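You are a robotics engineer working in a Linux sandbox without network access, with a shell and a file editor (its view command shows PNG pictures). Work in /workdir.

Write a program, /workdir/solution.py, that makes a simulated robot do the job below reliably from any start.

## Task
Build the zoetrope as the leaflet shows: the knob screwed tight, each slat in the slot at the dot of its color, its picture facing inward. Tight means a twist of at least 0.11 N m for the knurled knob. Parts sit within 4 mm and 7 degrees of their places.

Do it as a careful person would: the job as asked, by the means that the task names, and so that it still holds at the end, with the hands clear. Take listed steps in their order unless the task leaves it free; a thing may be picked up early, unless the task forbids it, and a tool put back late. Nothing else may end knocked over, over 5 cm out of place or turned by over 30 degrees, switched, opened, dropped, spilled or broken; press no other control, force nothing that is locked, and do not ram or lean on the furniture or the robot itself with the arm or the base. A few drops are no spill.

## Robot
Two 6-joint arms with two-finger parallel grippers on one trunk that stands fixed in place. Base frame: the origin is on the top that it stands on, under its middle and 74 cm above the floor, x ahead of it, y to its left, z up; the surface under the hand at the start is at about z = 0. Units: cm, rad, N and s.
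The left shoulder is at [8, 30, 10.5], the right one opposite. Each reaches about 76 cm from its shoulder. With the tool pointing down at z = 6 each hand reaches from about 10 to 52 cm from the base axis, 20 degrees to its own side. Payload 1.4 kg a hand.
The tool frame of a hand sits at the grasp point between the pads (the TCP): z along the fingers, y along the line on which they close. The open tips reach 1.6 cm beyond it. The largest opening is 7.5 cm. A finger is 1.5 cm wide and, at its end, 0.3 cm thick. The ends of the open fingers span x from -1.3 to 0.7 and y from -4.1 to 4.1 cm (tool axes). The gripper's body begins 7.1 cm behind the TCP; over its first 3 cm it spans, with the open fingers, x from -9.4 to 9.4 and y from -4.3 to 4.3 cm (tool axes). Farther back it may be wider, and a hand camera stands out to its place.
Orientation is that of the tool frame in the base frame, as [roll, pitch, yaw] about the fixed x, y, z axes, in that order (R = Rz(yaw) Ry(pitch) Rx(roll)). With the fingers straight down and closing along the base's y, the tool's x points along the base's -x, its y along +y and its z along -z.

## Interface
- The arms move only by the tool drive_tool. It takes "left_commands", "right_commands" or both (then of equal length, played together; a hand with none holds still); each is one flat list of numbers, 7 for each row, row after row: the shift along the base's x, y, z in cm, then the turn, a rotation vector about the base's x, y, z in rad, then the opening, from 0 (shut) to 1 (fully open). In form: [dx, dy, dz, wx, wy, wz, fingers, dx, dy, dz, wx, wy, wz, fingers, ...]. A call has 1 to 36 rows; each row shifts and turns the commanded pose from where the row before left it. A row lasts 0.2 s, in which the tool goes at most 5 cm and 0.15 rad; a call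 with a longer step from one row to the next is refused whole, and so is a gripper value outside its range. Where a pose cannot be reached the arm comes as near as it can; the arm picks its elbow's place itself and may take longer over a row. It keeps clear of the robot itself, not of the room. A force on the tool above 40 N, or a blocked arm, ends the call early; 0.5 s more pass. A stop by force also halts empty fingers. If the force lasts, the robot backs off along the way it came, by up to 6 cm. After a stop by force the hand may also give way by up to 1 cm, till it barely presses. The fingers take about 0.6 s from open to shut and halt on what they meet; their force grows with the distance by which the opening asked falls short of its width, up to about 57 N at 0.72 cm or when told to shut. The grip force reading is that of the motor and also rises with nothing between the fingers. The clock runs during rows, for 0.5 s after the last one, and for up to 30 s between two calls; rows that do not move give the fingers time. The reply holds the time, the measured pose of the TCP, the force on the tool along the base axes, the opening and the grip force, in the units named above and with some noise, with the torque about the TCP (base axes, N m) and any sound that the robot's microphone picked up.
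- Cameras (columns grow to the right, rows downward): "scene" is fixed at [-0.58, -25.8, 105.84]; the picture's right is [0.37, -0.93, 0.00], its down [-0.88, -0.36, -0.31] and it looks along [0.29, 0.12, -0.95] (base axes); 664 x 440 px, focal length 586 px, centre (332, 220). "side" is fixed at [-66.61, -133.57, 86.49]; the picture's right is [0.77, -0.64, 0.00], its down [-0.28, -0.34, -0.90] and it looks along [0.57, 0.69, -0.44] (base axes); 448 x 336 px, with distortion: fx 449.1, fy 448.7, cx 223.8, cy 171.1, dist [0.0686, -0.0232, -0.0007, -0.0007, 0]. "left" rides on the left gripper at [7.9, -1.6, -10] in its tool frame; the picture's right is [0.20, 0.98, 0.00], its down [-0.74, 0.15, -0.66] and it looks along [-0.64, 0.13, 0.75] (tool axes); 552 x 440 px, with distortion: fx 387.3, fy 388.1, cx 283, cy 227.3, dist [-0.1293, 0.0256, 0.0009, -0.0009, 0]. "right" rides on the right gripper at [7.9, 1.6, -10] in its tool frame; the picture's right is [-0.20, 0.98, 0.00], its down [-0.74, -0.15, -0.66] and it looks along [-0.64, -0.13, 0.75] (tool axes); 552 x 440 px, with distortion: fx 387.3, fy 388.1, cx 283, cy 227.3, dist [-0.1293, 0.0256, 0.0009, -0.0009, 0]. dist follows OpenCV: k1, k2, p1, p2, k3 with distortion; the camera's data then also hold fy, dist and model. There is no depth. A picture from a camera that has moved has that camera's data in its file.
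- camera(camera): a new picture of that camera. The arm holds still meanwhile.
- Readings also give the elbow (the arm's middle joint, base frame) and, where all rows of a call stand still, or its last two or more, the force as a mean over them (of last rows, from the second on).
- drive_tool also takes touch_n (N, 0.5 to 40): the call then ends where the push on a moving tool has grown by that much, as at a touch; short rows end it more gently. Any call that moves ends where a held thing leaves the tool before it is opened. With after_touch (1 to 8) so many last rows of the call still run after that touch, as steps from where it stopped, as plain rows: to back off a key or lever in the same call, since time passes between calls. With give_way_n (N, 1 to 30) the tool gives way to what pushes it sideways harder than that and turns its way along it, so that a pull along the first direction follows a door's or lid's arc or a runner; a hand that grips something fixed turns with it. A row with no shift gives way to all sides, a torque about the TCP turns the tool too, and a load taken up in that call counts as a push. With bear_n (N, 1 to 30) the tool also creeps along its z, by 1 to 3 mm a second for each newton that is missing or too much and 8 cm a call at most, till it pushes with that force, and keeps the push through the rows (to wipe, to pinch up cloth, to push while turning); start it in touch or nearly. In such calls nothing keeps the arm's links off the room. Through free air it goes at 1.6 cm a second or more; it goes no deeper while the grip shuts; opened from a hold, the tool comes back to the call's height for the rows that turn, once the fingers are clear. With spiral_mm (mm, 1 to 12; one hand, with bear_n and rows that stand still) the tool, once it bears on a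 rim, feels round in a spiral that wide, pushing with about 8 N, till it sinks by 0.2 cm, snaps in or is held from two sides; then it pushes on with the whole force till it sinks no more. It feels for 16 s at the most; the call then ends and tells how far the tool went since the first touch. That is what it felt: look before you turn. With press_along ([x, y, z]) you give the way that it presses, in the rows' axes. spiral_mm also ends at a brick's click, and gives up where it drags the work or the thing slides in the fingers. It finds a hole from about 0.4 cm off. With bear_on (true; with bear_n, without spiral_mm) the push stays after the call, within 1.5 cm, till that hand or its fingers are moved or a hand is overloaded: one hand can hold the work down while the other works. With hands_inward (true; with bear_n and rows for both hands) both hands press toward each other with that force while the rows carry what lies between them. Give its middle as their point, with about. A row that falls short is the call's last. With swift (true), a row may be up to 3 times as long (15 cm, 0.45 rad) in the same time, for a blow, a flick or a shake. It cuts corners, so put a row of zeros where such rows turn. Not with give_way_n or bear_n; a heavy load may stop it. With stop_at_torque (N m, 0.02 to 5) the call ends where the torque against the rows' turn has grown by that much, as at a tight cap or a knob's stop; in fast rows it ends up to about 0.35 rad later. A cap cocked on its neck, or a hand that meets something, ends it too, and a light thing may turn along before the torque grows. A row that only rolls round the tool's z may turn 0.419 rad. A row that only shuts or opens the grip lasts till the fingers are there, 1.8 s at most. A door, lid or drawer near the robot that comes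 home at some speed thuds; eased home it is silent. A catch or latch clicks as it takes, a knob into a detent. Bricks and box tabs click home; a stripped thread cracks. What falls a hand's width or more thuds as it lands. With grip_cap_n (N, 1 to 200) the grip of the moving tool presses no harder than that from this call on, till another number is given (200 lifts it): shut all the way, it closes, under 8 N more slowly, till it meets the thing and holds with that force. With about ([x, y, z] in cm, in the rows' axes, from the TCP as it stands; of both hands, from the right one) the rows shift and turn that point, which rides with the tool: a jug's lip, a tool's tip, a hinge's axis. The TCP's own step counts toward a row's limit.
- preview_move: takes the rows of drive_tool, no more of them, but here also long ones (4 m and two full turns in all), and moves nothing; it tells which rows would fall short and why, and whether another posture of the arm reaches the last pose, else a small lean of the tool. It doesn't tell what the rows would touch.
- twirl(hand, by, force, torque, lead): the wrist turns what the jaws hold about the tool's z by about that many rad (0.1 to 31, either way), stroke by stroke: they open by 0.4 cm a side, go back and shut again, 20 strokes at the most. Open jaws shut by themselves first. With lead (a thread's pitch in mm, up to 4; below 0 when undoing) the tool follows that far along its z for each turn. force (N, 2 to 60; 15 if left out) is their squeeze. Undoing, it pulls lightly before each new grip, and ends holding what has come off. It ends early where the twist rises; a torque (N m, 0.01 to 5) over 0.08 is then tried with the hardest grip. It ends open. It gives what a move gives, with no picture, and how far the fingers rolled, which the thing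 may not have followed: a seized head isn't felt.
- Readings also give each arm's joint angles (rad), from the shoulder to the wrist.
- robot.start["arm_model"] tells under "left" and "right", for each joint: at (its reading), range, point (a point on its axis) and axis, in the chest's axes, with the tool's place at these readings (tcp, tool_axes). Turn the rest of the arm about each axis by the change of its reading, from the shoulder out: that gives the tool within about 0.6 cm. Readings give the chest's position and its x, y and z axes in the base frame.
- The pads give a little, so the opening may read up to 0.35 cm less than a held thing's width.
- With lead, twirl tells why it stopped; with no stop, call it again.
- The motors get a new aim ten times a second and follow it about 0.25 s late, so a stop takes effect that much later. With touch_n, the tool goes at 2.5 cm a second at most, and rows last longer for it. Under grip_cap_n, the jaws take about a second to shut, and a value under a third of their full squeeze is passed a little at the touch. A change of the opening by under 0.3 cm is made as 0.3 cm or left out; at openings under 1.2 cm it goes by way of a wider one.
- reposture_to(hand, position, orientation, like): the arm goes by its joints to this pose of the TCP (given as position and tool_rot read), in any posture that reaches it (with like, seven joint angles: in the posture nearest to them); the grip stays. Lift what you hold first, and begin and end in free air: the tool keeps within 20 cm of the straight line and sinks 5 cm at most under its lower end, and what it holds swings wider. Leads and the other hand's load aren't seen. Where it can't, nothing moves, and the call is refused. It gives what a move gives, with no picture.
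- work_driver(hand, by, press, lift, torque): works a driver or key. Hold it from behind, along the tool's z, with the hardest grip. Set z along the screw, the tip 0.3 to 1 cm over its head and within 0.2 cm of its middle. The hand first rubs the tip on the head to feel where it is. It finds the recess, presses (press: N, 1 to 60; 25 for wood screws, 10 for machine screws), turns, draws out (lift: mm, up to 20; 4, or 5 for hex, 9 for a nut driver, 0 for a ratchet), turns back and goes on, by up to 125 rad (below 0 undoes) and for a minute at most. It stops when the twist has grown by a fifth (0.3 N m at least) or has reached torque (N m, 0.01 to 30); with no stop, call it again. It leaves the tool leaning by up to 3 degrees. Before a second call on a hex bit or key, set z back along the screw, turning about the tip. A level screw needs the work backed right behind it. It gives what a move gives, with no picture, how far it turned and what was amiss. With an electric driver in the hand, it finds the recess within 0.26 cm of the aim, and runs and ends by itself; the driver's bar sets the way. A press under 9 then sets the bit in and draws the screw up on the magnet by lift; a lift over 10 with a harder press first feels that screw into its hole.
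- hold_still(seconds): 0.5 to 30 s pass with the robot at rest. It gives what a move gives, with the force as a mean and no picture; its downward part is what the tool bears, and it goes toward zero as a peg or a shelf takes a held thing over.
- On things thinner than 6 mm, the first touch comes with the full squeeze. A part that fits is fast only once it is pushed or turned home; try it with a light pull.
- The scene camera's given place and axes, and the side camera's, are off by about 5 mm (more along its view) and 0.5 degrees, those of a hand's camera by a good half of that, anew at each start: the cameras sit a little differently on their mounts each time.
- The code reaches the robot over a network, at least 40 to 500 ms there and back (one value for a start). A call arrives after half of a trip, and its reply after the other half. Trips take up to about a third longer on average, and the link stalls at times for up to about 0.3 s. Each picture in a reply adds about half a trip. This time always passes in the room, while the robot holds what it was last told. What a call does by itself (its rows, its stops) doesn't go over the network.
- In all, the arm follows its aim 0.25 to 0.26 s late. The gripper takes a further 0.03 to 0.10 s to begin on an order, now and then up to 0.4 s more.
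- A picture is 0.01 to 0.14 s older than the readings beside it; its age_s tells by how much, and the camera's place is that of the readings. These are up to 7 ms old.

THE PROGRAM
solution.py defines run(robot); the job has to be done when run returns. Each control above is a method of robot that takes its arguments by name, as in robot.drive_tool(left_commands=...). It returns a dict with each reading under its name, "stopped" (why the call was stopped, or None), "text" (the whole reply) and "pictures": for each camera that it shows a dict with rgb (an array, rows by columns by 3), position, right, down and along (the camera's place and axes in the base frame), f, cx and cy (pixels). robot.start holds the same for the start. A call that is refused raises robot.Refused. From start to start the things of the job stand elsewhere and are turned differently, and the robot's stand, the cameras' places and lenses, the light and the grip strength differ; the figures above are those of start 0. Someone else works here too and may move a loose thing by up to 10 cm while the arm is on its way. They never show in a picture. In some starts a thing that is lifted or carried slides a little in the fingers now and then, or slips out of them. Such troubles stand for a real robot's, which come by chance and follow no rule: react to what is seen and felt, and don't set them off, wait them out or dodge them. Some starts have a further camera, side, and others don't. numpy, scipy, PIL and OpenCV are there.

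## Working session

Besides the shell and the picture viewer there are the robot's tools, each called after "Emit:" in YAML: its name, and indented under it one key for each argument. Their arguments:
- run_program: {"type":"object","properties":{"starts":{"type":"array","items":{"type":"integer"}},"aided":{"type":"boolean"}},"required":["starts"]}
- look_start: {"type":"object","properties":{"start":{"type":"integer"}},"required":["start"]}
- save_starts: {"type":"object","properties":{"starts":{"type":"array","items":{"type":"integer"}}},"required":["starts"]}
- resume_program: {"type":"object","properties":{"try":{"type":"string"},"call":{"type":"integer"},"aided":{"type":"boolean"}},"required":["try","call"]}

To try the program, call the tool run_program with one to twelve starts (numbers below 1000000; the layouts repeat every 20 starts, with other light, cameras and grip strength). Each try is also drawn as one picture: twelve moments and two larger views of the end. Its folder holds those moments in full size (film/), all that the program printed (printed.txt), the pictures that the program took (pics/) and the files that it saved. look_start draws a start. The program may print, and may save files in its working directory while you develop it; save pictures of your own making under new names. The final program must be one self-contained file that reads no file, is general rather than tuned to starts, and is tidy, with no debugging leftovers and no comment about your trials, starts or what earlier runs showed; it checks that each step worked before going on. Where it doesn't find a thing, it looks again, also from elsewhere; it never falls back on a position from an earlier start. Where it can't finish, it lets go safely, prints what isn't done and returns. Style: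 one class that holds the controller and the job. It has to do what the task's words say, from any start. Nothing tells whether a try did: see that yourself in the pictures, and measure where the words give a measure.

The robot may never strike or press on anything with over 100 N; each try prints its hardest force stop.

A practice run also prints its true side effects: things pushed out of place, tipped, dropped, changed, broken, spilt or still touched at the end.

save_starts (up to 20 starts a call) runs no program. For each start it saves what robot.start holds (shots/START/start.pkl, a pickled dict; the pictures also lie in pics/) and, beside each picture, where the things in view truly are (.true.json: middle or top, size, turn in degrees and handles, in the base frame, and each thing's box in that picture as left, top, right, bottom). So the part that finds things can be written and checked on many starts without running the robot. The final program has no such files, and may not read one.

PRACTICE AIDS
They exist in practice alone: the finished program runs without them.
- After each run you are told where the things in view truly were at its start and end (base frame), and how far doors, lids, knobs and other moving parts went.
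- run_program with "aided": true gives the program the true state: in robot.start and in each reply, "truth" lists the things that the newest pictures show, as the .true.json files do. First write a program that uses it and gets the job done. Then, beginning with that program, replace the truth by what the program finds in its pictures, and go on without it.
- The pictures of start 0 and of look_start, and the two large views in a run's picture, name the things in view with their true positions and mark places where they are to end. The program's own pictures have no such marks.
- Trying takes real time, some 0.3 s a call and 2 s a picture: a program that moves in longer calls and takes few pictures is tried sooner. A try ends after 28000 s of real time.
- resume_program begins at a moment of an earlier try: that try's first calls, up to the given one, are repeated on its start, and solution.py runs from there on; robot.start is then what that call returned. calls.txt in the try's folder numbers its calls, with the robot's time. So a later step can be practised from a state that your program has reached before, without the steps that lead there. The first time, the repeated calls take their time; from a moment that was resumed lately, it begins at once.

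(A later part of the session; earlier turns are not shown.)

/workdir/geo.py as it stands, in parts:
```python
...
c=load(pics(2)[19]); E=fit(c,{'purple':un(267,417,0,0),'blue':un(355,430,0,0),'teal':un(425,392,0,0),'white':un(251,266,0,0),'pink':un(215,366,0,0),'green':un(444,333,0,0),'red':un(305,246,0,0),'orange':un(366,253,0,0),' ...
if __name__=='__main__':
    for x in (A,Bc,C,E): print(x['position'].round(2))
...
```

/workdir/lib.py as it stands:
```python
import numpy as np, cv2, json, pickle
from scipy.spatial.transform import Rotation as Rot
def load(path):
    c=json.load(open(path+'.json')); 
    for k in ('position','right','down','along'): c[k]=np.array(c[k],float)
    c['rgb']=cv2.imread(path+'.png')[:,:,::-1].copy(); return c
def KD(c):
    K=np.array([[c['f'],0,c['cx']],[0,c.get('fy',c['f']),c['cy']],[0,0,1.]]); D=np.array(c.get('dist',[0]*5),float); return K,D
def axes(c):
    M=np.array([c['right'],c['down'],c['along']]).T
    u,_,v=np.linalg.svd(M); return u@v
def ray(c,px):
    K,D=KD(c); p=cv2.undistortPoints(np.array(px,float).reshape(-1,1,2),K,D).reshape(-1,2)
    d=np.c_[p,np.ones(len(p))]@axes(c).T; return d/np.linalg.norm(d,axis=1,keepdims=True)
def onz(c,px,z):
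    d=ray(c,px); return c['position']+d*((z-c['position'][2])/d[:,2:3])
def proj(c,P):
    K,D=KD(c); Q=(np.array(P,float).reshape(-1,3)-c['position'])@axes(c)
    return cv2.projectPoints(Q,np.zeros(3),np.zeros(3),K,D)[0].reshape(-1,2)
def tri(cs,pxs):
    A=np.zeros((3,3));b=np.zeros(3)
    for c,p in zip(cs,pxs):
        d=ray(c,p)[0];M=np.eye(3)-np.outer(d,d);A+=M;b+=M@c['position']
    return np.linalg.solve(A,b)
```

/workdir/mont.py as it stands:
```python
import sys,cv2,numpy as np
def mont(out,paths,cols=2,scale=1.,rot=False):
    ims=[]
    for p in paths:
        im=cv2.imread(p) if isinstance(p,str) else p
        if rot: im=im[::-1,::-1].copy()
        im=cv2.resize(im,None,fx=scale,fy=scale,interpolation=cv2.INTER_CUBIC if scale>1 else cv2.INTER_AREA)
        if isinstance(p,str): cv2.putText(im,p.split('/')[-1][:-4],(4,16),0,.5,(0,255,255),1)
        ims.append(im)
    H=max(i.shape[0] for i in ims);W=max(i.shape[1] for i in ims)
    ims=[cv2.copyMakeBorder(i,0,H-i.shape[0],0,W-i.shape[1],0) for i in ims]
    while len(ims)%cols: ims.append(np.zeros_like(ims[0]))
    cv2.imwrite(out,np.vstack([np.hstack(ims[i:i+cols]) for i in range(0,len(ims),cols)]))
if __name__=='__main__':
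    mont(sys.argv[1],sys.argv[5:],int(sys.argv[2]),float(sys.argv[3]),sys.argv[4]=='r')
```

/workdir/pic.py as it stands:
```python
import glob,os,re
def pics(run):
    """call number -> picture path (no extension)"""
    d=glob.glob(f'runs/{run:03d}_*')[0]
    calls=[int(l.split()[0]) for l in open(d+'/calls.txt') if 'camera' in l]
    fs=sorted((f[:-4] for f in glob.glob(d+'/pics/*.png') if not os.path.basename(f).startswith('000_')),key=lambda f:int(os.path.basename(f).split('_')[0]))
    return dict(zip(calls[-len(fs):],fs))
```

```bash
cd /workdir; d=$(ls -d runs/* | tail -1); grep -v ' pic ' $d/printed.txt | sed 's/the force on the tool changed.*//' | cut -c1-200 | head -48
```

```text
1 r path t 325.8 p [ 28.   -31.87  17.11] e [0.   0.13 0.11] o 5.26 []
3 l path t 330.5 p [26.43 21.51 13.08] e [0.03 0.01 0.08] o 2.63 []
5 l t 331.6 p [26.51 21.84  9.53] e [ 0.11 -0.06  0.13] [ 0.  -0.   0.3] F [-0.2, 0.0, 1.2] [0.0, 0.02, 0.02] o 2.63 0.1 []
6 l t 332.4 p [26.38 21.85  9.36] e [ 0.09 -0.11  0.09] [0.1 0.1 0.2] F [0.5, 0.0, 0.6] [0.0, 0.03, 0.0] o 2.63 0.1 []
8 l t 334.0 p [26.28 21.88  9.36] e [-0.01 -0.08  0.09] [ 0.2  0.3 -0.2] F [0.4, 0.1, 0.5] [0.03, -0.01, -0.01] o 0.31 57.0 []
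    white slat [26.1, 21.5, 5.4] -90.0 0 [0.4, 10.4]
10 l t 335.7 p [26.34 21.86 11.4 ] e [ 0.05 -0.1  -0.07] [ 0.1  0.2 -0.4] F [0.7, 0.0, -0.6] [0.0, -0.01, -0.04] o 0.31 56.7 []
    white slat [26.2, 21.5, 7.4] -91.0 0 [2.4, 12.4]
az 11.0
12 l path t 340.4 p [31.1  -7.47 16.98] e [ 0.05 -0.17 -0.02] o 0.31 []
    white slat [30.8, -7.6, 13.0] -80.0 1 [7.9, 18.0]
    slotted disc [24.4, -9.0, 6.4] -115.0 0 [4.9, 7.9]
14 l t 341.4 p [31.29 -7.56 16.22] e [-0.08 -0.17 -0.08] [ 0.1  0.2 -0.3] F [1.9, -3.4, 1.4] [-0.02, -0.02, 0.01] o 0.31 56.8 []
    white slat [30.9, -7.8, 12.1] -80.0 2 [7.1, 17.1]
    slotted disc [24.4, -9.0, 6.4] -115.0 0 [4.9, 7.9]
16 l t 342.2 p [31.56 -7.41 16.56] e [-0.04 -0.12  0.06] [ 0.   0.  -0.1] F [-1.5, 1.2, -0.7] [-0.03, 0.03, -0.04] o 0.31 56.8 []
    white slat [31.1, -7.7, 12.5] -80.0 1 [7.5, 17.5]
    slotted disc [24.4, -9.0, 6.4] -115.0 0 [4.9, 7.9]
18 l t 343.1 p [31.56 -7.41 16.56] e [-0.04 -0.12  0.06] [ 0.   0.  -0.1] F [-1.1, 0.7, -0.4] [-0.01, 0.03, 0.04] o 0.31 56.8 []
TRY 0 0
    white slat [31.1, -7.7, 12.5] -80.0 1 [7.5, 17.5]
20 l t 344.3 p [31.55 -7.4  16.51] e [-0.05 -0.11  2.21] [ 0.   0.  -0.1] F [-0.6, 1.8, -0.6] [0.02, 0.01, 0.01] o 0.31 57.4 ["stopped in row 3 (left hand): 
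    white slat [31.2, -7.7, 12.5] -80.0 1 [7.4, 17.5]
    slotted disc [24.4, -9.0, 6.4] -115.0 0 [4.9, 7.9]
22 l t 345.2 p [31.56 -7.4  16.52] e [0.01 0.   0.02] [0. 0. 0.] F [-1.4, 1.6, -0.5] [0.03, -0.02, 0.04] o 0.31 56.8 []
23 l t 346.0 p [31.63 -7.28 16.44] e [ 0.03  0.01 -0.06] [ 0.2  0.1 -0. ] F [1.1, -1.4, 1.2] [0.02, 0.0, 0.01] o 0.31 57.2 []
24 l t 346.7 p [31.9  -7.27 16.54] e [ 0.11 -0.02  0.04] [ 0.1  0.  -0. ] F [-2.0, 3.7, -1.9] [0.01, 0.02, 0.05] o 0.31 57.3 []
TRY 0.2 0
    white slat [31.5, -7.5, 12.5] -80.0 1 [7.5, 17.6]
26 l t 347.9 p [31.87 -7.22 16.4 ] e [0.08 0.03 2.1 ] [ 0.1  0.  -0. ] F [0.1, 0.1, -1.4] [-0.02, 0.01, 0.0] o 0.31 57.5 ["stopped in row 2 (left hand): 
    white slat [31.5, -7.5, 12.3] -80.0 1 [7.3, 17.4]
    slotted disc [24.4, -9.0, 6.4] -115.0 0 [4.9, 7.9]
28 l t 348.8 p [31.84 -7.25 16.55] e [-0.03 -0.03  0.05] [-0.1 -0.1  0. ] F [-1.2, 0.9, -0.3] [0.01, -0.01, 0.01] o 0.31 56.5 []
29 l t 349.6 p [31.62 -7.35 16.48] e [ 0.02 -0.06 -0.02] [ 0.1  0.  -0.2] F [0.5, -0.6, 0.2] [0.01, 0.0, -0.02] o 0.31 56.9 []
30 l t 350.4 p [31.39 -7.29 16.39] e [-0.01  0.03 -0.11] [ 0.   0.1 -0.3] F [0.9, -2.2, 0.5] [0.02, 0.03, -0.01] o 0.31 57.6 []
TRY -0.2 0
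    white slat [31.1, -7.4, 12.3] -80.0 2 [7.3, 17.3]
32 l t 352.3 p [31.36 -7.25 15.78] e [-0.04  0.07  1.48] [-0.1 -0.1 -0.2] F [-1.2, 0.8, -0.5] [0.02, 0.01, 0.01] o 0.31 56.5 ["stopped in row 6 (left hand): 
    white slat [31.0, -7.5, 11.8] -80.0 1 [6.7, 16.8]
    slotted disc [24.4, -9.0, 6.4] -115.0 0 [4.8, 8.0]
34 l t 353.4 p [31.37 -7.32 16.52] e [ 0.01 -0.07  0.02] [0. 0. 0.] F [-1.1, 1.0, -2.1] [0.02, 0.01, -0.03] o 0.31 56.7 []
35 l t 354.1 p [31.59 -7.39 16.5 ] e [-0.01 -0.1   0.  ] [-0.1  0.   0.1] F [-1.6, 1.6, -1.4] [-0.02, -0.02, -0.02] o 0.31 56.9 []
36 l t 354.9 p [31.48 -7.22 16.4 ] e [-0.07 -0.18 -0.1 ] [0.1 0.1 0.2] F [1.1, -1.1, 0.9] [0.01, -0.01, 0.05] o 0.31 57.3 []
TRY 0 0.25
    white slat [31.0, -7.5, 12.3] -80.0 2 [7.3, 17.4]
38 l t 356.9 p [31.45 -7.11 15.78] e [-0.1  -0.07  1.48] [-0.   0.1  0.2] F [-0.6, 2.3, -0.4] [0.0, 0.0, -0.02] o 0.31 56.8 ["stopped in row 6 (left hand): 
    white slat [31.0, -7.4, 11.7] -80.0 1 [6.7, 16.8]
    slotted disc [24.4, -9.0, 6.4] -115.0 0 [4.8, 8.0]
```

```bash
cd /workdir; python3 -c "
from pic import *; from mont import mont
P=pics(6); print(sorted(P)); o=136
mont('v/a.png',[P[i+o]+'.png' for i in (4,7,13,33)],2,1.6,True)"
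```

```text
[136, 138, 140, 143, 145, 147, 149, 151, 153, 155, 157, 161, 163, 167, 169, 173, 175, 179, 181, 185, 187, 191, 193]
```

View /workdir/v/a.png

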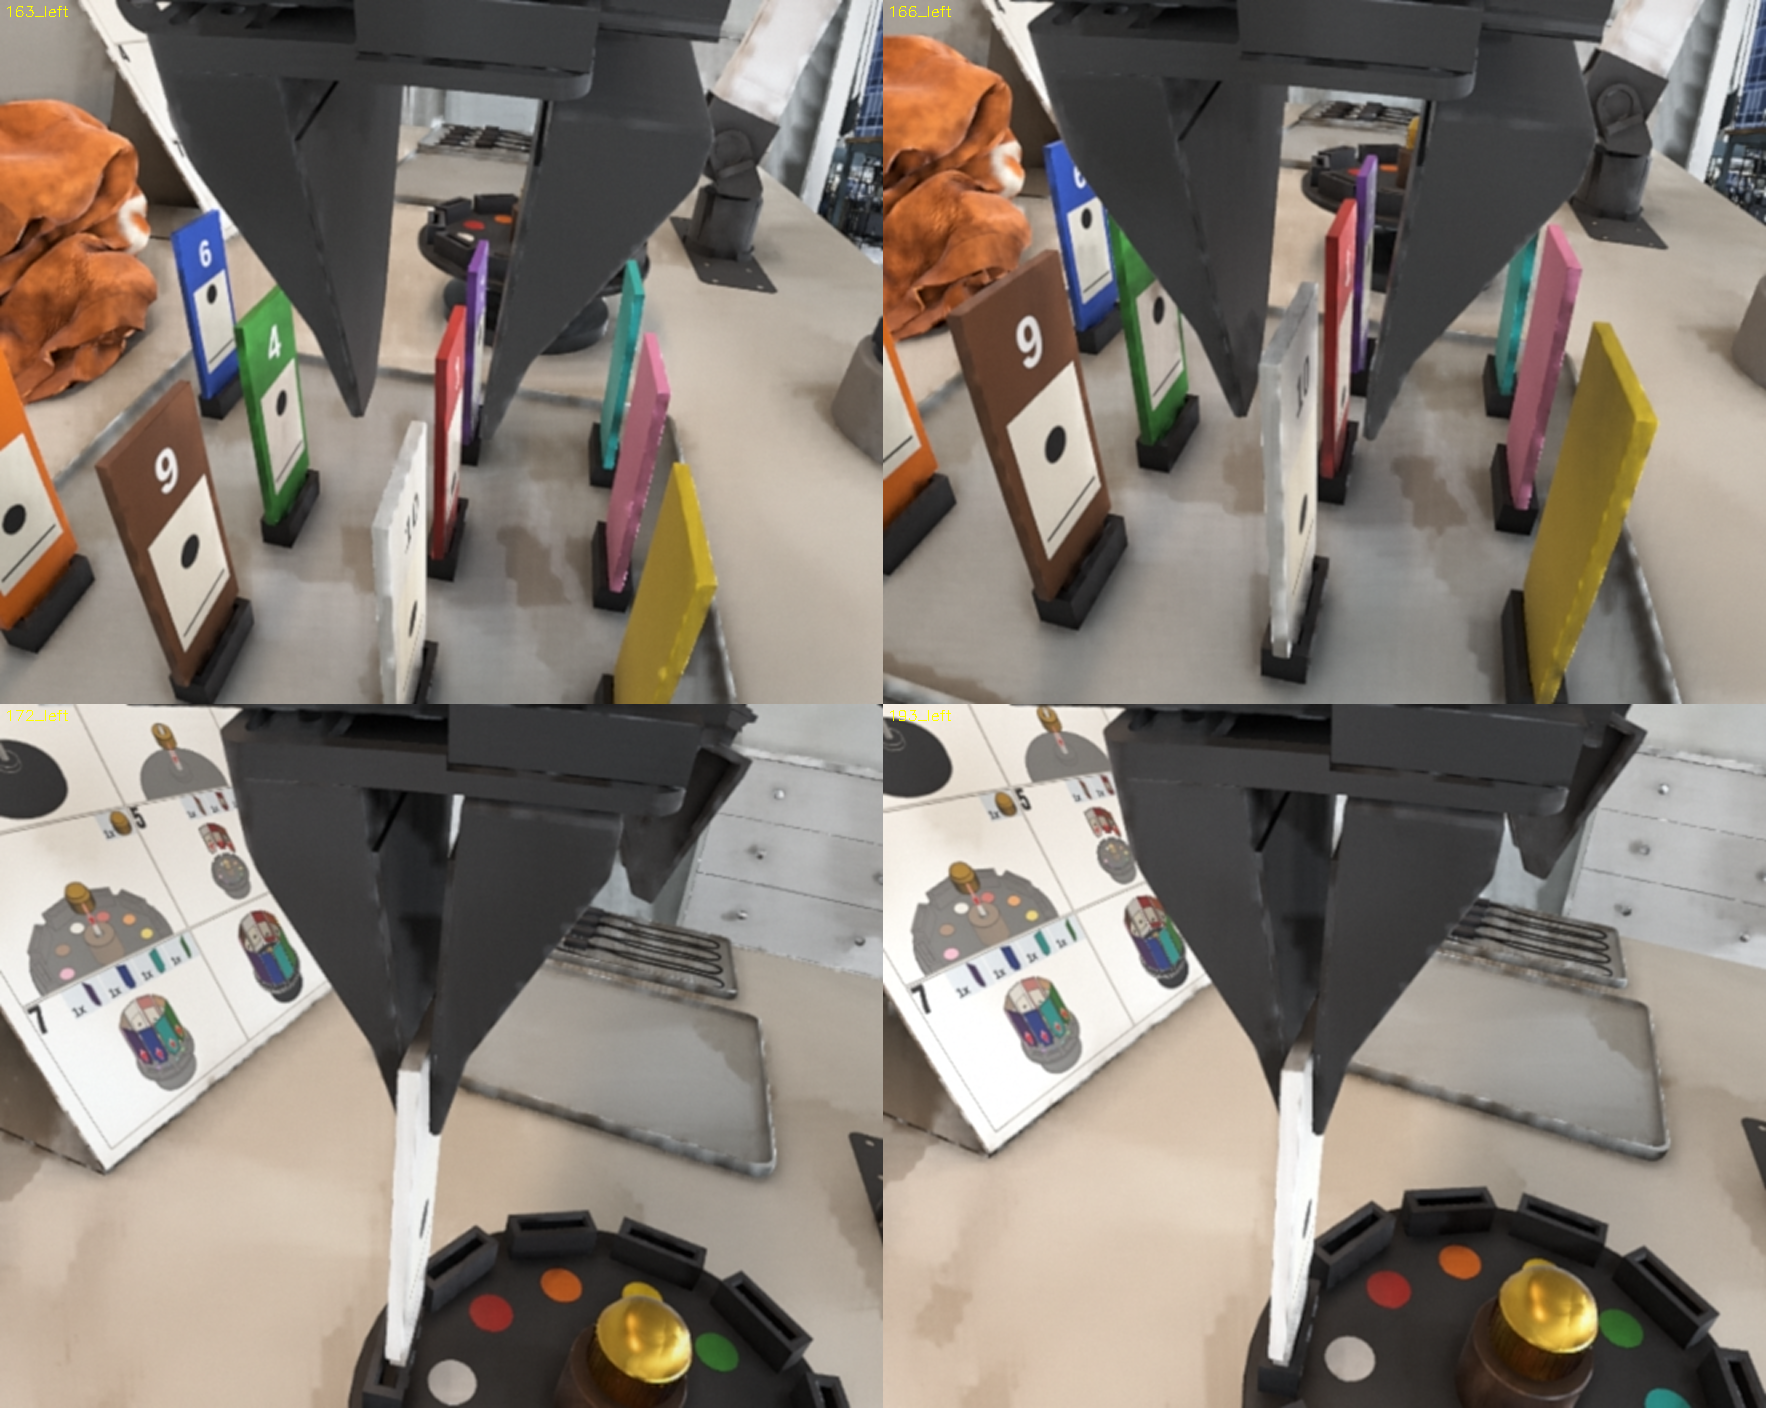

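```bash
cd /workdir; python3 -c "
from lib import *
from mont import mont
ims=[]
for i in range(20):
    row=[]
    for h,pts in(('left',((180,155),(390,192))),('right',((172,186),(387,147)))):
        c=load(f'shots/{i}/pics/000_{h}')
        for x,y in pts:
            im=cv2.resize(c['rgb'][y-20:y+25,x-22:x+23,::-1],None,fx=3,fy=3,interpolation=cv2.INTER_CUBIC).copy(); cv2.circle(im,(67,61),2,(0,0,255),-1); row.append(im)
    ims.append(np.hstack(row))
mont('v/a.png',ims,3,1)
"
```

```text
(no output)
```

View /workdir/v/a.png

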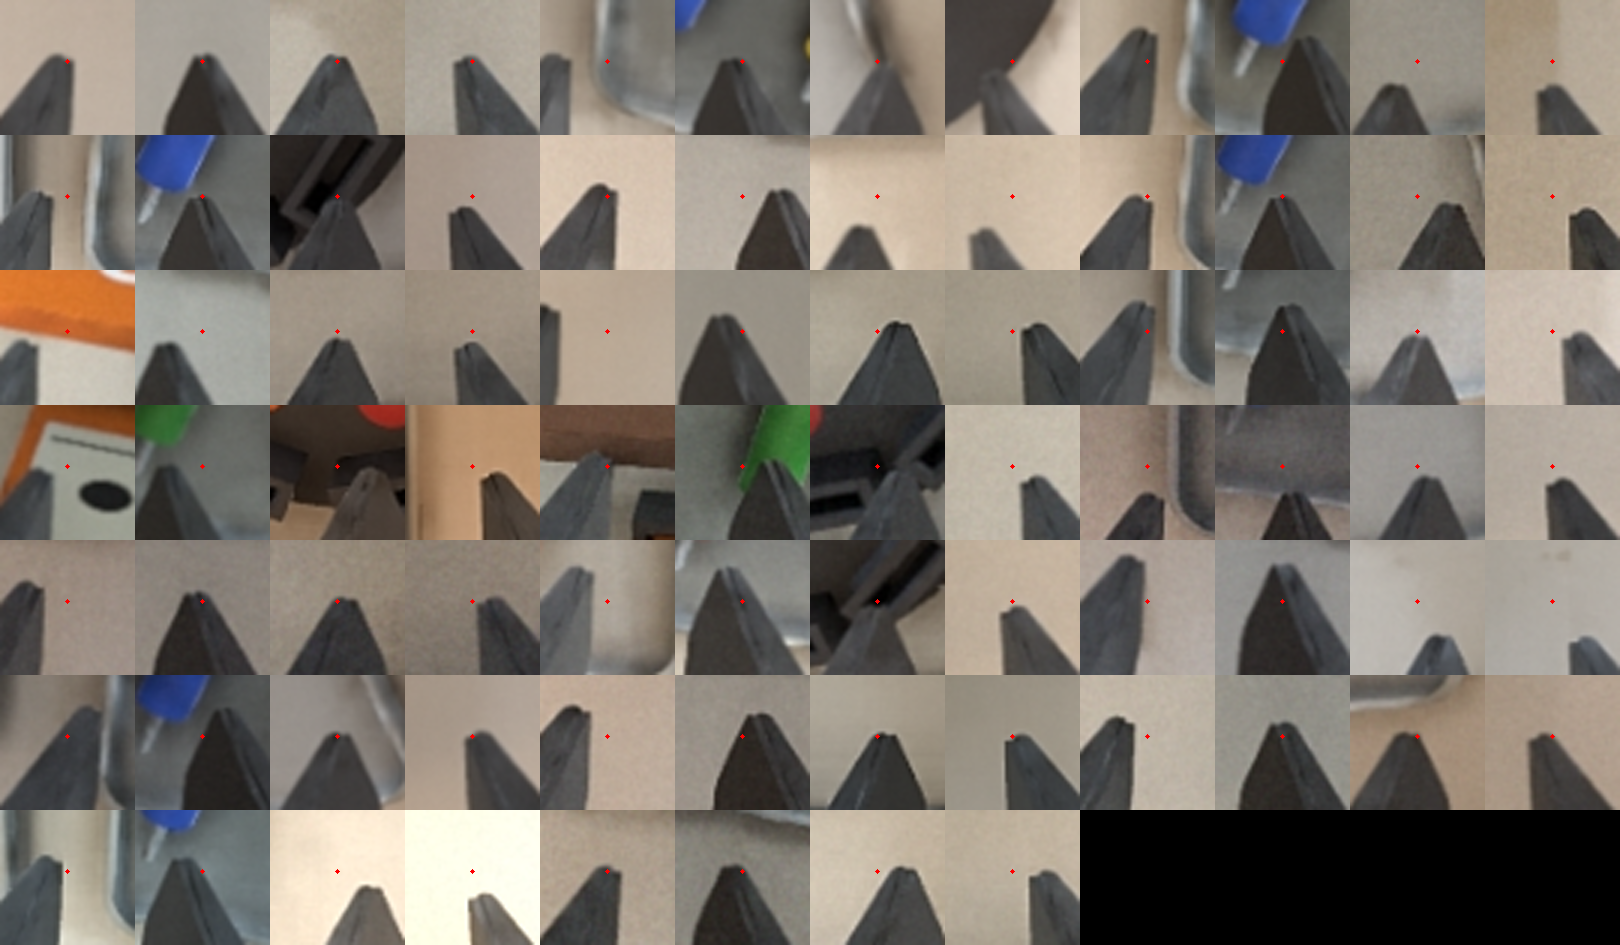

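```bash
cd /workdir; python3 -c "
from lib import *; from pic import *; from mont import mont
def crop(p,x0,y0,w,h,s,g=130):
    im=cv2.imread(p+'.png')[::-1,::-1][y0:y0+h,x0:x0+w].astype(float)
    return cv2.resize((255*np.clip(im/g,0,1)).astype(np.uint8),None,fx=s,fy=s,interpolation=cv2.INTER_CUBIC)
P=pics(4);P2=pics(2);P3=pics(3)
mont('v/a.png',[crop(P[63],380,230,130,130,4.5),crop(P[63],40,250,130,130,4.5),crop(P2[19],270,340,200,100,2.9),crop(P2[21],120,260,140,120,4.1),crop(P3[96],120,110,150,230,2.5,255),crop(P3[96],140,260,110,80,5.3,255)],3,1)
"
```

```text
(no output)
```

View /workdir/v/a.png

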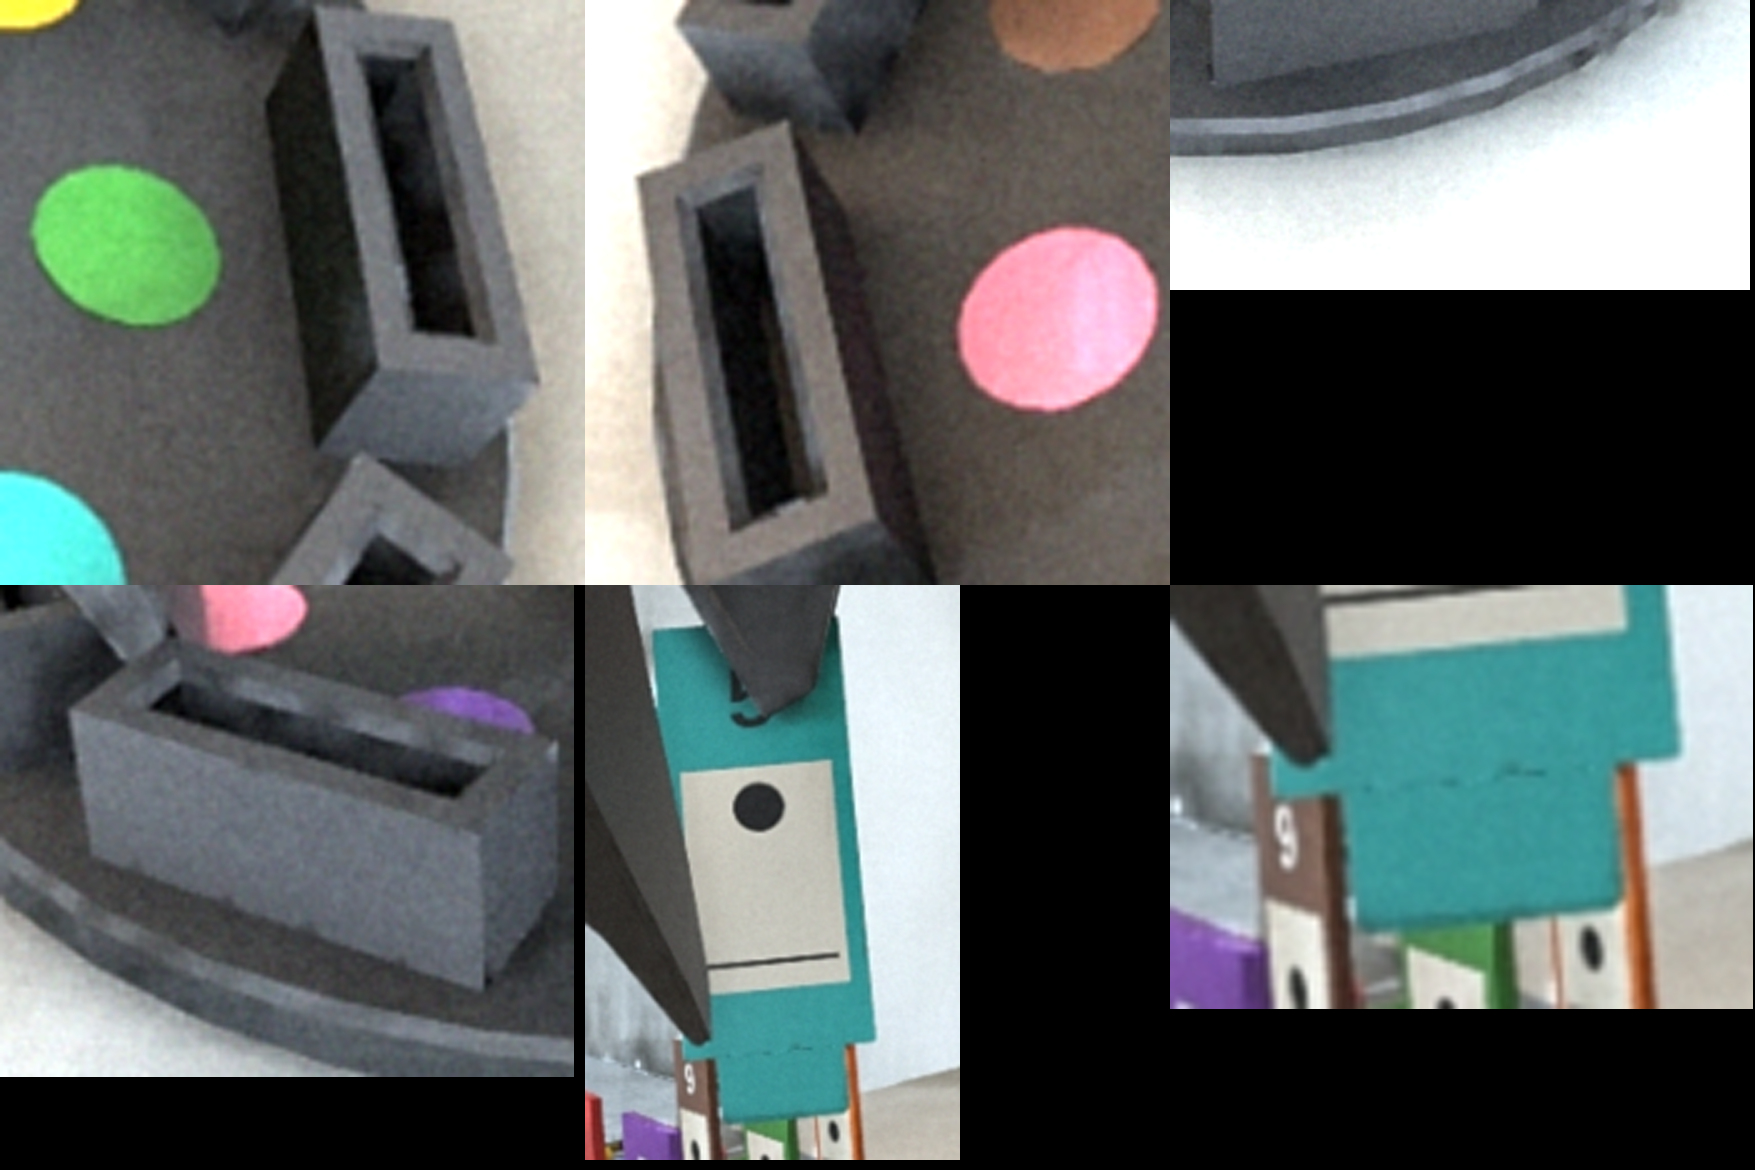

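```bash
cd /workdir; cat > vis.py <<'EOF'
import cv2, numpy as np
from types import SimpleNamespace as NS
from scipy.spatial.transform import Rotation
def rot(v): return Rotation.from_rotvec(v).as_matrix()
def rotvec(R): return Rotation.from_matrix(R).as_rotvec()
def make_view(pic):
    u,_,v=np.linalg.svd(np.array([pic['right'],pic['down'],pic['along']],float).T)
    return NS(rgb=np.asarray(pic['rgb'],np.float32),p=np.array(pic['position'],float),R=u@v,
              f=np.array([pic['f'],pic.get('fy',pic['f'])],float),c=np.array([pic['cx'],pic['cy']],float),dist=np.array(pic.get('dist',np.zeros(5)),float))
def project(view,pts):
    q=(np.asarray(pts,float)-view.p)@view.R
    z=np.maximum(q[...,2],.5); x,y=q[...,0]/z,q[...,1]/z
    k1,k2,p1,p2,k3=view.dist; r2=np.minimum(x*x+y*y,2.)
    g=1+r2*(k1+r2*(k2+r2*k3))
    return np.stack([x*g+2*p1*x*y+p2*(r2+2*x*x),y*g+p1*(r2+2*y*y)+2*p2*x*y],-1)*view.f+view.c
def rays(view,uv):
    K=np.array([[view.f[0],0,view.c[0]],[0,view.f[1],view.c[1]],[0,0,1]])
    q=cv2.undistortPoints(np.array(uv,float).reshape(-1,1,2),K,view.dist).reshape(-1,2)
    d=np.c_[q,np.ones(len(q))]@view.R.T
    return d/np.linalg.norm(d,axis=1,keepdims=True)
def sample(img,uv):
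    uv=np.asarray(uv,np.float32); shape=uv.shape[:-1]
    m=uv.reshape(-1,shape[-1],2) if len(shape)>1 else uv.reshape(1,-1,2)
    out=cv2.remap(img,m[...,0],m[...,1],cv2.INTER_LINEAR,borderMode=cv2.BORDER_REPLICATE)
    return out.reshape(shape+img.shape[2:])
def inside(view,uv,margin=2):
    h,w=view.rgb.shape[:2]
    return (uv[...,0]>=margin)&(uv[...,0]<=w-1-margin)&(uv[...,1]>=margin)&(uv[...,1]<=h-1-margin)
def ring(centre,r,n):
    a=(np.arange(n)+.5)*2*np.pi/n; e=np.c_[np.cos(a),np.sin(a),0*a]
    return np.asarray(centre)+r*e,e
def blocked(eye,pts,boxes,cyls):
    """which of the points are hidden from the eye by boxes (centre, axes, half sizes) or upright cylinders (radius, z0, z1)"""
    hid=np.zeros(len(pts),bool); d=pts-eye; end=1-.12/np.linalg.norm(d,axis=1)
    for c,A,h in boxes:
        o=(eye-c)@A; q=d@A; q=np.where(np.abs(q)<1e-9,1e-9,q)
        t0,t1=(-h-o)/q,(h-o)/q
        a=np.minimum(t0,t1).max(1); b=np.maximum(t0,t1).min(1)
        hid|=(a<b)&(a<end)&(b>0)
    for r,z0,z1 in cyls:
        A=(d[:,:2]**2).sum(1)+1e-12; B=d[:,:2]@eye[:2]; disc=B*B-A*(eye[:2]@eye[:2]-r*r); s=np.sqrt(np.maximum(disc,0))
        t0,t1=(z0-eye[2])/d[:,2],(z1-eye[2])/d[:,2]
        a=np.maximum((-B-s)/A,np.minimum(t0,t1)); b=np.minimum((-B+s)/A,np.maximum(t0,t1))
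        hid|=(disc>0)&(a<b)&(a<end)
    return hid
def edge_search(view,uv,nrm,polar,reach,floor=6.):
    """offset along nrm of the step in colour that best matches polar (zero: any step), and its strength"""
    s=np.arange(-reach-1.5,reach+1.51,.5)
    prof=sample(view.rgb,uv[:,None]+nrm[:,None]*s[None,:,None])
    g=(prof[:,4:]-prof[:,:-4]+prof[:,3:-1]-prof[:,1:-3])/1.5; s=s[2:-2]
    resp=np.where(np.any(polar!=0,1)[:,None],np.einsum('nsc,nc->ns',g,polar),np.linalg.norm(g,axis=2))
    peak=(resp[:,1:-1]>=resp[:,:-2])&(resp[:,1:-1]>resp[:,2:])&(resp[:,1:-1]>floor)
    sc=np.where(peak,np.sqrt(np.maximum(resp[:,1:-1],0))*np.exp(-.5*(s[1:-1]/reach)**2),0)
    k=sc.argmax(1)+1; i=np.arange(len(uv)); a,b,c=resp[i,k-1],resp[i,k],resp[i,k+1]
    off=s[k]+.25*(a-c)/np.minimum(a-2*b+c,-1e-6)
    ok=sc.max(1)>0
    return np.where(ok,off,0),np.where(ok,b,0)
def fit_edges(view,place,edges,x0,sigma,reaches,start=None):
    """place(x, P) puts model points into the view's frame; edges(x) gives (points, points just outside, polarity, weight)"""
    x=np.array(x0 if start is None else start,float); W=np.diag(1/np.array(sigma,float)**2) if np.ndim(sigma)==1 else np.linalg.inv(sigma)
    for reach in reaches:
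        P,T,O,polar,wt=edges(x)
        uv=project(view,place(x,P)); t=project(view,place(x,P+.02*T))-uv; o=project(view,place(x,P+.02*O))-uv
        n=np.c_[t[:,1],-t[:,0]]; n/=np.linalg.norm(n,axis=1,keepdims=True)+1e-12; n*=np.sign((n*o).sum(1))[:,None]
        keep=inside(view,uv,3); P,uv,n,polar,wt=P[keep],uv[keep],n[keep],polar[keep],wt[keep]
        if len(P)<4: return NS(x=x,share=0.,count=0,cov=np.linalg.inv(W),rms=9.,uv=uv,res=np.zeros(len(uv)),good=np.zeros(len(uv),bool),n=n,P=P)
        off,st=edge_search(view,uv,n,polar,reach); goal=uv+n*off[:,None]; w0=wt*np.minimum(st/25,1)
        J=np.stack([((project(view,place(x+1e-4*e,P))-uv)*n).sum(1)/1e-4 for e in np.eye(len(x))],1)
        dx=np.zeros(len(x))
        for scale in np.geomspace(reach*.6,max(.7,reach*.2),6):
            res=off-J@dx; w=w0/(1+(res/scale)**2)**2
            H=J.T@(J*w[:,None])+W; dx=np.linalg.solve(H,J.T@(w*off)+W@(x0-x))
        x=x+dx; res=off-J@dx
    good=(np.abs(res)<1.2)&(st>0)
    return NS(x=x,share=good.mean(),count=int(good.sum()),cov=np.linalg.inv(H),rms=float(np.sqrt(np.mean(res[good]**2))) if good.any() else 9.,uv=goal-n*res[:,None],res=res,good=good,n=n,P=P)
EOF
cat > t_disc.py <<'EOF'
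from vis import *
from lib import load
from pic import pics
import pickle,glob,sys
np.set_printoptions(precision=3,suppress=True,linewidth=200)
ORDER=['red','orange','yellow','green','teal','blue','purple','pink','brown','white']
COL=np.array([[170,35,35],[215,105,35],[205,175,45],[60,135,55],[45,160,150],[35,70,170],[100,45,135],[210,115,145],[100,65,45],[200,195,190.]])
DIM=dict(rd=4.9,rho=.8,r0=6.85,L=1.66,W=.48,h=1.3,l=1.34,w=.24,hub=2.45,rh=1.7,R=8.,zs=.15)
def edges(dim,eye,kinds):
    E=[]; boxes=[]; Z=np.array([0,0,1.]); dark=np.ones(3)/3**.5
    def add(P,T,O,pol,k): 
        if k in kinds: E.append((P,np.broadcast_to(T,P.shape),np.broadcast_to(O,P.shape),np.broadcast_to(pol,P.shape),np.full(len(P),1.)))
    for k in range(10):
        a=-k*np.pi/5; e=np.array([np.cos(a),np.sin(a),0]); t=np.cross(Z,e); c=dim['r0']*e
        P,O=ring(dim['rd']*e,dim['rho'],20); pol=55-COL[k]; add(P,np.cross(Z,O),O,pol/np.linalg.norm(pol),'dot')
        boxes.append((c+Z*dim['h']/2,np.c_[e,t,Z],np.array([dim['W']-.03,dim['L']-.03,dim['h']/2-.03])))
        for sg in(1,-1):
            u=np.linspace(-.8,.8,7)[:,None]; add(c+sg*dim['W']*e+u*dim['L']*t+Z*dim['h'],t,sg*e,0.,'sock')
            u=np.linspace(-.5,.5,3)[:,None]; add(c+sg*dim['L']*t+u*dim['W']*e+Z*dim['h'],e,sg*t,0.,'sock')
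            if (eye-c)@e*sg<.5:
                u=np.linspace(-.6,.6,5)[:,None]; add(c+sg*dim['w']*e+u*dim['l']*t+Z*(dim['h']-dim['zs']),t,sg*e,dark,'slot')
            if (eye-c)@t*sg<0: add(c+sg*dim['l']*t+np.array([[-.05],[.05]])*e+Z*(dim['h']-dim['zs']),e,sg*t,dark,'slot')
    P,O=ring([0,0,dim['hub']],dim['rh'],30); add(P,np.cross(Z,O),O,0.,'hub')
    P,O=ring([0,0,0],dim['R'],90); m=((eye-P)*O).sum(1)<0; add(P[m],np.cross(Z,O[m]),O[m],dark,'rim')
    return [np.concatenate(x) for x in zip(*E)],boxes
def load_all():
    out=[]
    for run,off,calls in((3,0,(3,5,49,51,53,56)),(4,0,(55,58,61,63,86,88,117,119)),(5,116,(4,6,9,11,13,15,17,20)),(6,136,(13,15,17,33))):
        log=pickle.load(open(glob.glob(f'runs/{run:03d}*')[0]+'/log.pkl','rb')); P=pics(run)
        for c in calls:
            t=[x for x in log[c-1][1]['truth'] if x['name']=='slotted disc'][0]
            out.append((run,c,make_view(load(P[c+off])),np.array(t['centre'])+[0,0,-.95],rot([0,0,np.radians(t['yaw']+90)])))
    return out
if __name__=='__main__':
  V=load_all(); S=[]
  for run,c,v,p0,R0 in V:
    place=lambda x,P:P@(rot(x[3:6])@R0).T+p0+x[:3]
    def ed(x,kinds):
        eye=(v.p-p0-x[:3])@(rot(x[3:6])@R0); (P,T,O,pol,w),boxes=edges(DIM,eye,kinds)
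        m=~blocked(eye,P+[0,0,.17],boxes,[(1.65,0,2.3)]); return P[m],T[m],O[m],pol[m],w[m]
    sig=[2,2,2,.2,.2,.2]
    r=fit_edges(v,place,lambda x:ed(x,['dot']),np.zeros(6),sig,(20,14,8,4,2))
    r2=fit_edges(v,place,lambda x:ed(x,['dot','sock','rim','hub']),np.zeros(6),sig,(3,2,2),start=r.x)
    print(run,c,r.x[:3],np.degrees(r.x[3:]).round(1),r.count,round(r.rms,2),'|',r2.x[:3],np.degrees(r2.x[3:]).round(1),r2.count,round(r2.share,2),round(r2.rms,2))
    if r.count>60: S.append((v,p0,R0,r2.x))
  from scipy.optimize import least_squares
  keys=[k for k in DIM if k not in('R',)]; kinds=['dot','sock','rim','hub','slot']
  for it in range(4):
    obs=[]
    for v,p0,R0,x in S:
        R=rot(x[3:])@R0; p=p0+x[:3]; eye=(v.p-p)@R; (P,T,O,pol,w),boxes=edges(DIM,eye,kinds)
        uv=project(v,P@R.T+p); t=project(v,(P+.02*T)@R.T+p)-uv; o=project(v,(P+.02*O)@R.T+p)-uv
        n=np.c_[t[:,1],-t[:,0]]; n/=np.linalg.norm(n,axis=1,keepdims=True); n*=np.sign((n*o).sum(1))[:,None]
        off,st=edge_search(v,uv,n,pol,2.5); m=~blocked(eye,P+[0,0,.17],boxes,[(1.65,0,2.3)])&inside(v,uv,3)&(st>10)
        dP=np.stack([(edges({**DIM,k:DIM[k]+1e-4},eye,kinds)[0][0]-P)[m]/1e-4 if len(edges({**DIM,k:DIM[k]+1e-4},eye,kinds)[0][0])==len(P) else 0*P[m] for k in keys],-1)
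        obs.append((P[m],dP,(uv+n*off[:,None])[m],n[m]))
    def res(z):
        d=z[:len(keys)]; out=[]
        for i,((v,p0,R0,_),(P,dP,g,n)) in enumerate(zip(S,obs)):
            x=z[len(keys)+6*i:][:6]; out.append(((project(v,(P+dP@d)@(rot(x[3:])@R0).T+p0+x[:3])-g)*n).sum(1))
        return np.concatenate(out)
    z=least_squares(res,np.r_[np.zeros(len(keys)),np.concatenate([s[3] for s in S])],loss='cauchy',f_scale=.5,max_nfev=15).x
    for k,d in zip(keys,z): DIM[k]+=d
    S=[(v,p0,R0,z[len(keys)+6*i:][:6]) for i,(v,p0,R0,_) in enumerate(S)]
    print({k:round(float(x),3) for k,x in DIM.items()},np.median(np.abs(res(z))))
EOF
time python3 t_disc.py
```

```text
3 3 [-0.401  0.611 -0.198] [ 0.2  4.7 -1.7] 80 0.56 | [-0.543  0.616 -0.087] [-0.1  2.4 -1.4] 178 0.74 0.65
3 5 [-0.495  0.291 -0.036] [5.7 1.3 0.5] 61 0.49 | [-0.525  0.254  0.058] [7.4 1.1 0.9] 120 0.56 0.55
3 49 [-0.03   0.595 -0.555] [ 1.   1.6 -1.1] 88 0.55 | [-0.196  0.571 -0.428] [ 1.3  1.9 -0.9] 212 0.68 0.54
3 51 [-0.219  0.403 -0.311] [ 1.3  3.6 -0.3] 74 0.63 | [-0.348  0.306 -0.145] [ 0.9  2.  -1.1] 153 0.55 0.54
3 53 [-0.455  0.607 -0.002] [ 3.  -0.7 -0.1] 62 0.57 | [-0.391  0.764  0.197] [ 2.6  0.5 -0.4] 132 0.61 0.6
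3 56 [-0.356  0.278 -0.642] [ 0.5  1.7 -1.6] 95 0.58 | [-0.464  0.331 -0.568] [ 0.7  1.9 -1.2] 248 0.58 0.6
4 55 [-0.498  0.523 -0.325] [ 0.8  1.8 -1.3] 118 0.65 | [-0.519  0.545 -0.235] [ 0.9  1.5 -1.1] 261 0.72 0.66
4 58 [-0.365  0.29  -0.249] [ 0.8  2.2 -0.9] 105 0.52 | [-0.349  0.299 -0.267] [ 0.6  2.2 -1.2] 219 0.53 0.61
4 61 [-0.315  0.251 -0.199] [ 0.8  2.4 -1.3] 103 0.53 | [-0.304  0.255 -0.232] [ 0.8  2.3 -1.4] 208 0.48 0.59
4 63 [-0.28   0.128 -0.193] [ 0.7  2.4 -1.4] 95 0.54 | [-0.264  0.135 -0.217] [ 0.7  1.9 -1.4] 218 0.5 0.64
4 86 [ 0.054 -0.774 -0.082] [-0.9  2.4 -1.6] 100 0.6 | [ 0.048 -0.784 -0.082] [-0.7  2.3 -1.5] 201 0.47 0.59
4 88 [-0.317 -0.878  0.052] [-0.3  1.9 -1.1] 108 0.55 | [-0.337 -0.89   0.122] [-0.4  2.3 -1.3] 250 0.64 0.59
4 117 [-0.306 -0.443 -0.175] [-0.7  2.3 -1.5] 103 0.53 | [-0.319 -0.395 -0.056] [-0.4  2.7 -1.6] 222 0.55 0.54
4 119 [-0.373 -0.56  -0.203] [-0.2  2.7 -1.5] 107 0.57 | [-0.359 -0.524 -0.136] [-0.9  2.9 -1.6] 245 0.64 0.65
5 4 [ 0.139 -0.934 -0.091] [-0.3  1.5 -1.3] 97 0.58 | [ 0.121 -0.949 -0.006] [-0.5  2.  -1.4] 218 0.53 0.55
5 6 [ 0.064 -1.046  0.044] [ 0.8 -2.3 -2.4] 93 0.65 | [ 0.081 -1.045  0.023] [-0.1  0.2 -2.2] 232 0.59 0.64
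5 9 [-0.014 -0.743 -0.151] [-0.6  2.3 -1.2] 91 0.56 | [-0.014 -0.742 -0.146] [-0.6  2.3 -1.5] 205 0.5 0.58
5 11 [ 0.176 -0.541 -0.387] [ 1.4 -3.3 -0.2] 55 0.55 | [ 0.186 -0.519 -0.426] [ 1.5 -3.6 -0.1] 165 0.39 0.57
5 13 [-0.019 -0.774 -0.109] [-0.4  1.6 -1.7] 77 0.61 | [-0.035 -0.774 -0.071] [-0.2  2.  -1.7] 196 0.47 0.62
5 15 [-0.097 -0.687 -0.092] [ 0.7  2.4 -0.6] 72 0.55 | [-0.098 -0.676 -0.076] [ 0.6  2.4 -0.8] 190 0.46 0.6
5 17 [-0.165 -0.6   -0.115] [ 0.7  2.1 -0.8] 81 0.57 | [-0.16  -0.592 -0.134] [ 0.8  2.6 -1.2] 200 0.48 0.58
5 20 [-0.501 -0.524 -0.084] [-0.8  2.1 -0.9] 100 0.54 | [-0.477 -0.511 -0.018] [-0.3  2.4 -1. ] 229 0.61 0.6
6 13 [ 0.45   0.122 -0.414] [ 1.1  0.6 -0.5] 80 0.58 | [ 0.426  0.279 -0.228] [ 1.1 -0.1  0. ] 168 0.69 0.58
6 15 [ 0.482  0.133 -0.365] [ 1.   0.2 -0.2] 79 0.58 | [ 0.478  0.236 -0.25 ] [ 0.9 -0.2  0.2] 167 0.65 0.54
6 17 [ 0.562  0.171 -0.417] [ 1.   0.5 -0.2] 82 0.62 | [ 0.566  0.34  -0.21 ] [1.1 0.  0.1] 160 0.65 0.57
6 33 [ 0.4    0.059 -0.389] [ 0.9  0.8 -0.6] 84 0.61 | [ 0.401  0.194 -0.228] [ 1.   0.4 -0.3] 186 0.7 0.62
{'rd': 4.931, 'rho': 0.752, 'r0': 6.847, 'L': 1.666, 'W': 0.572, 'h': 1.267, 'l': 1.283, 'w': 0.221, 'hub': 2.396, 'rh': 1.681, 'R': 8.0, 'zs': 0.105} 0.17328451039799242
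{'rd': 4.938, 'rho': 0.752, 'r0': 6.852, 'L': 1.667, 'W': 0.578, 'h': 1.268, 'l': 1.277, 'w': 0.218, 'hub': 2.397, 'rh': 1.673, 'R': 8.0, 'zs': 0.099} 0.13120447738160596
{'rd': 4.938, 'rho': 0.752, 'r0': 6.853, 'L': 1.667, 'W': 0.578, 'h': 1.269, 'l': 1.277, 'w': 0.218, 'hub': 2.396, 'rh': 1.671, 'R': 8.0, 'zs': 0.098} 0.12787473475400096
{'rd': 4.938, 'rho': 0.752, 'r0': 6.853, 'L': 1.667, 'W': 0.578, 'h': 1.269, 'l': 1.277, 'w': 0.218, 'hub': 2.396, 'rh': 1.671, 'R': 8.0, 'zs': 0.098} 0.12707587545948823
real	0m17.459s
user	0m23.852s
sys	0m0.308s
```

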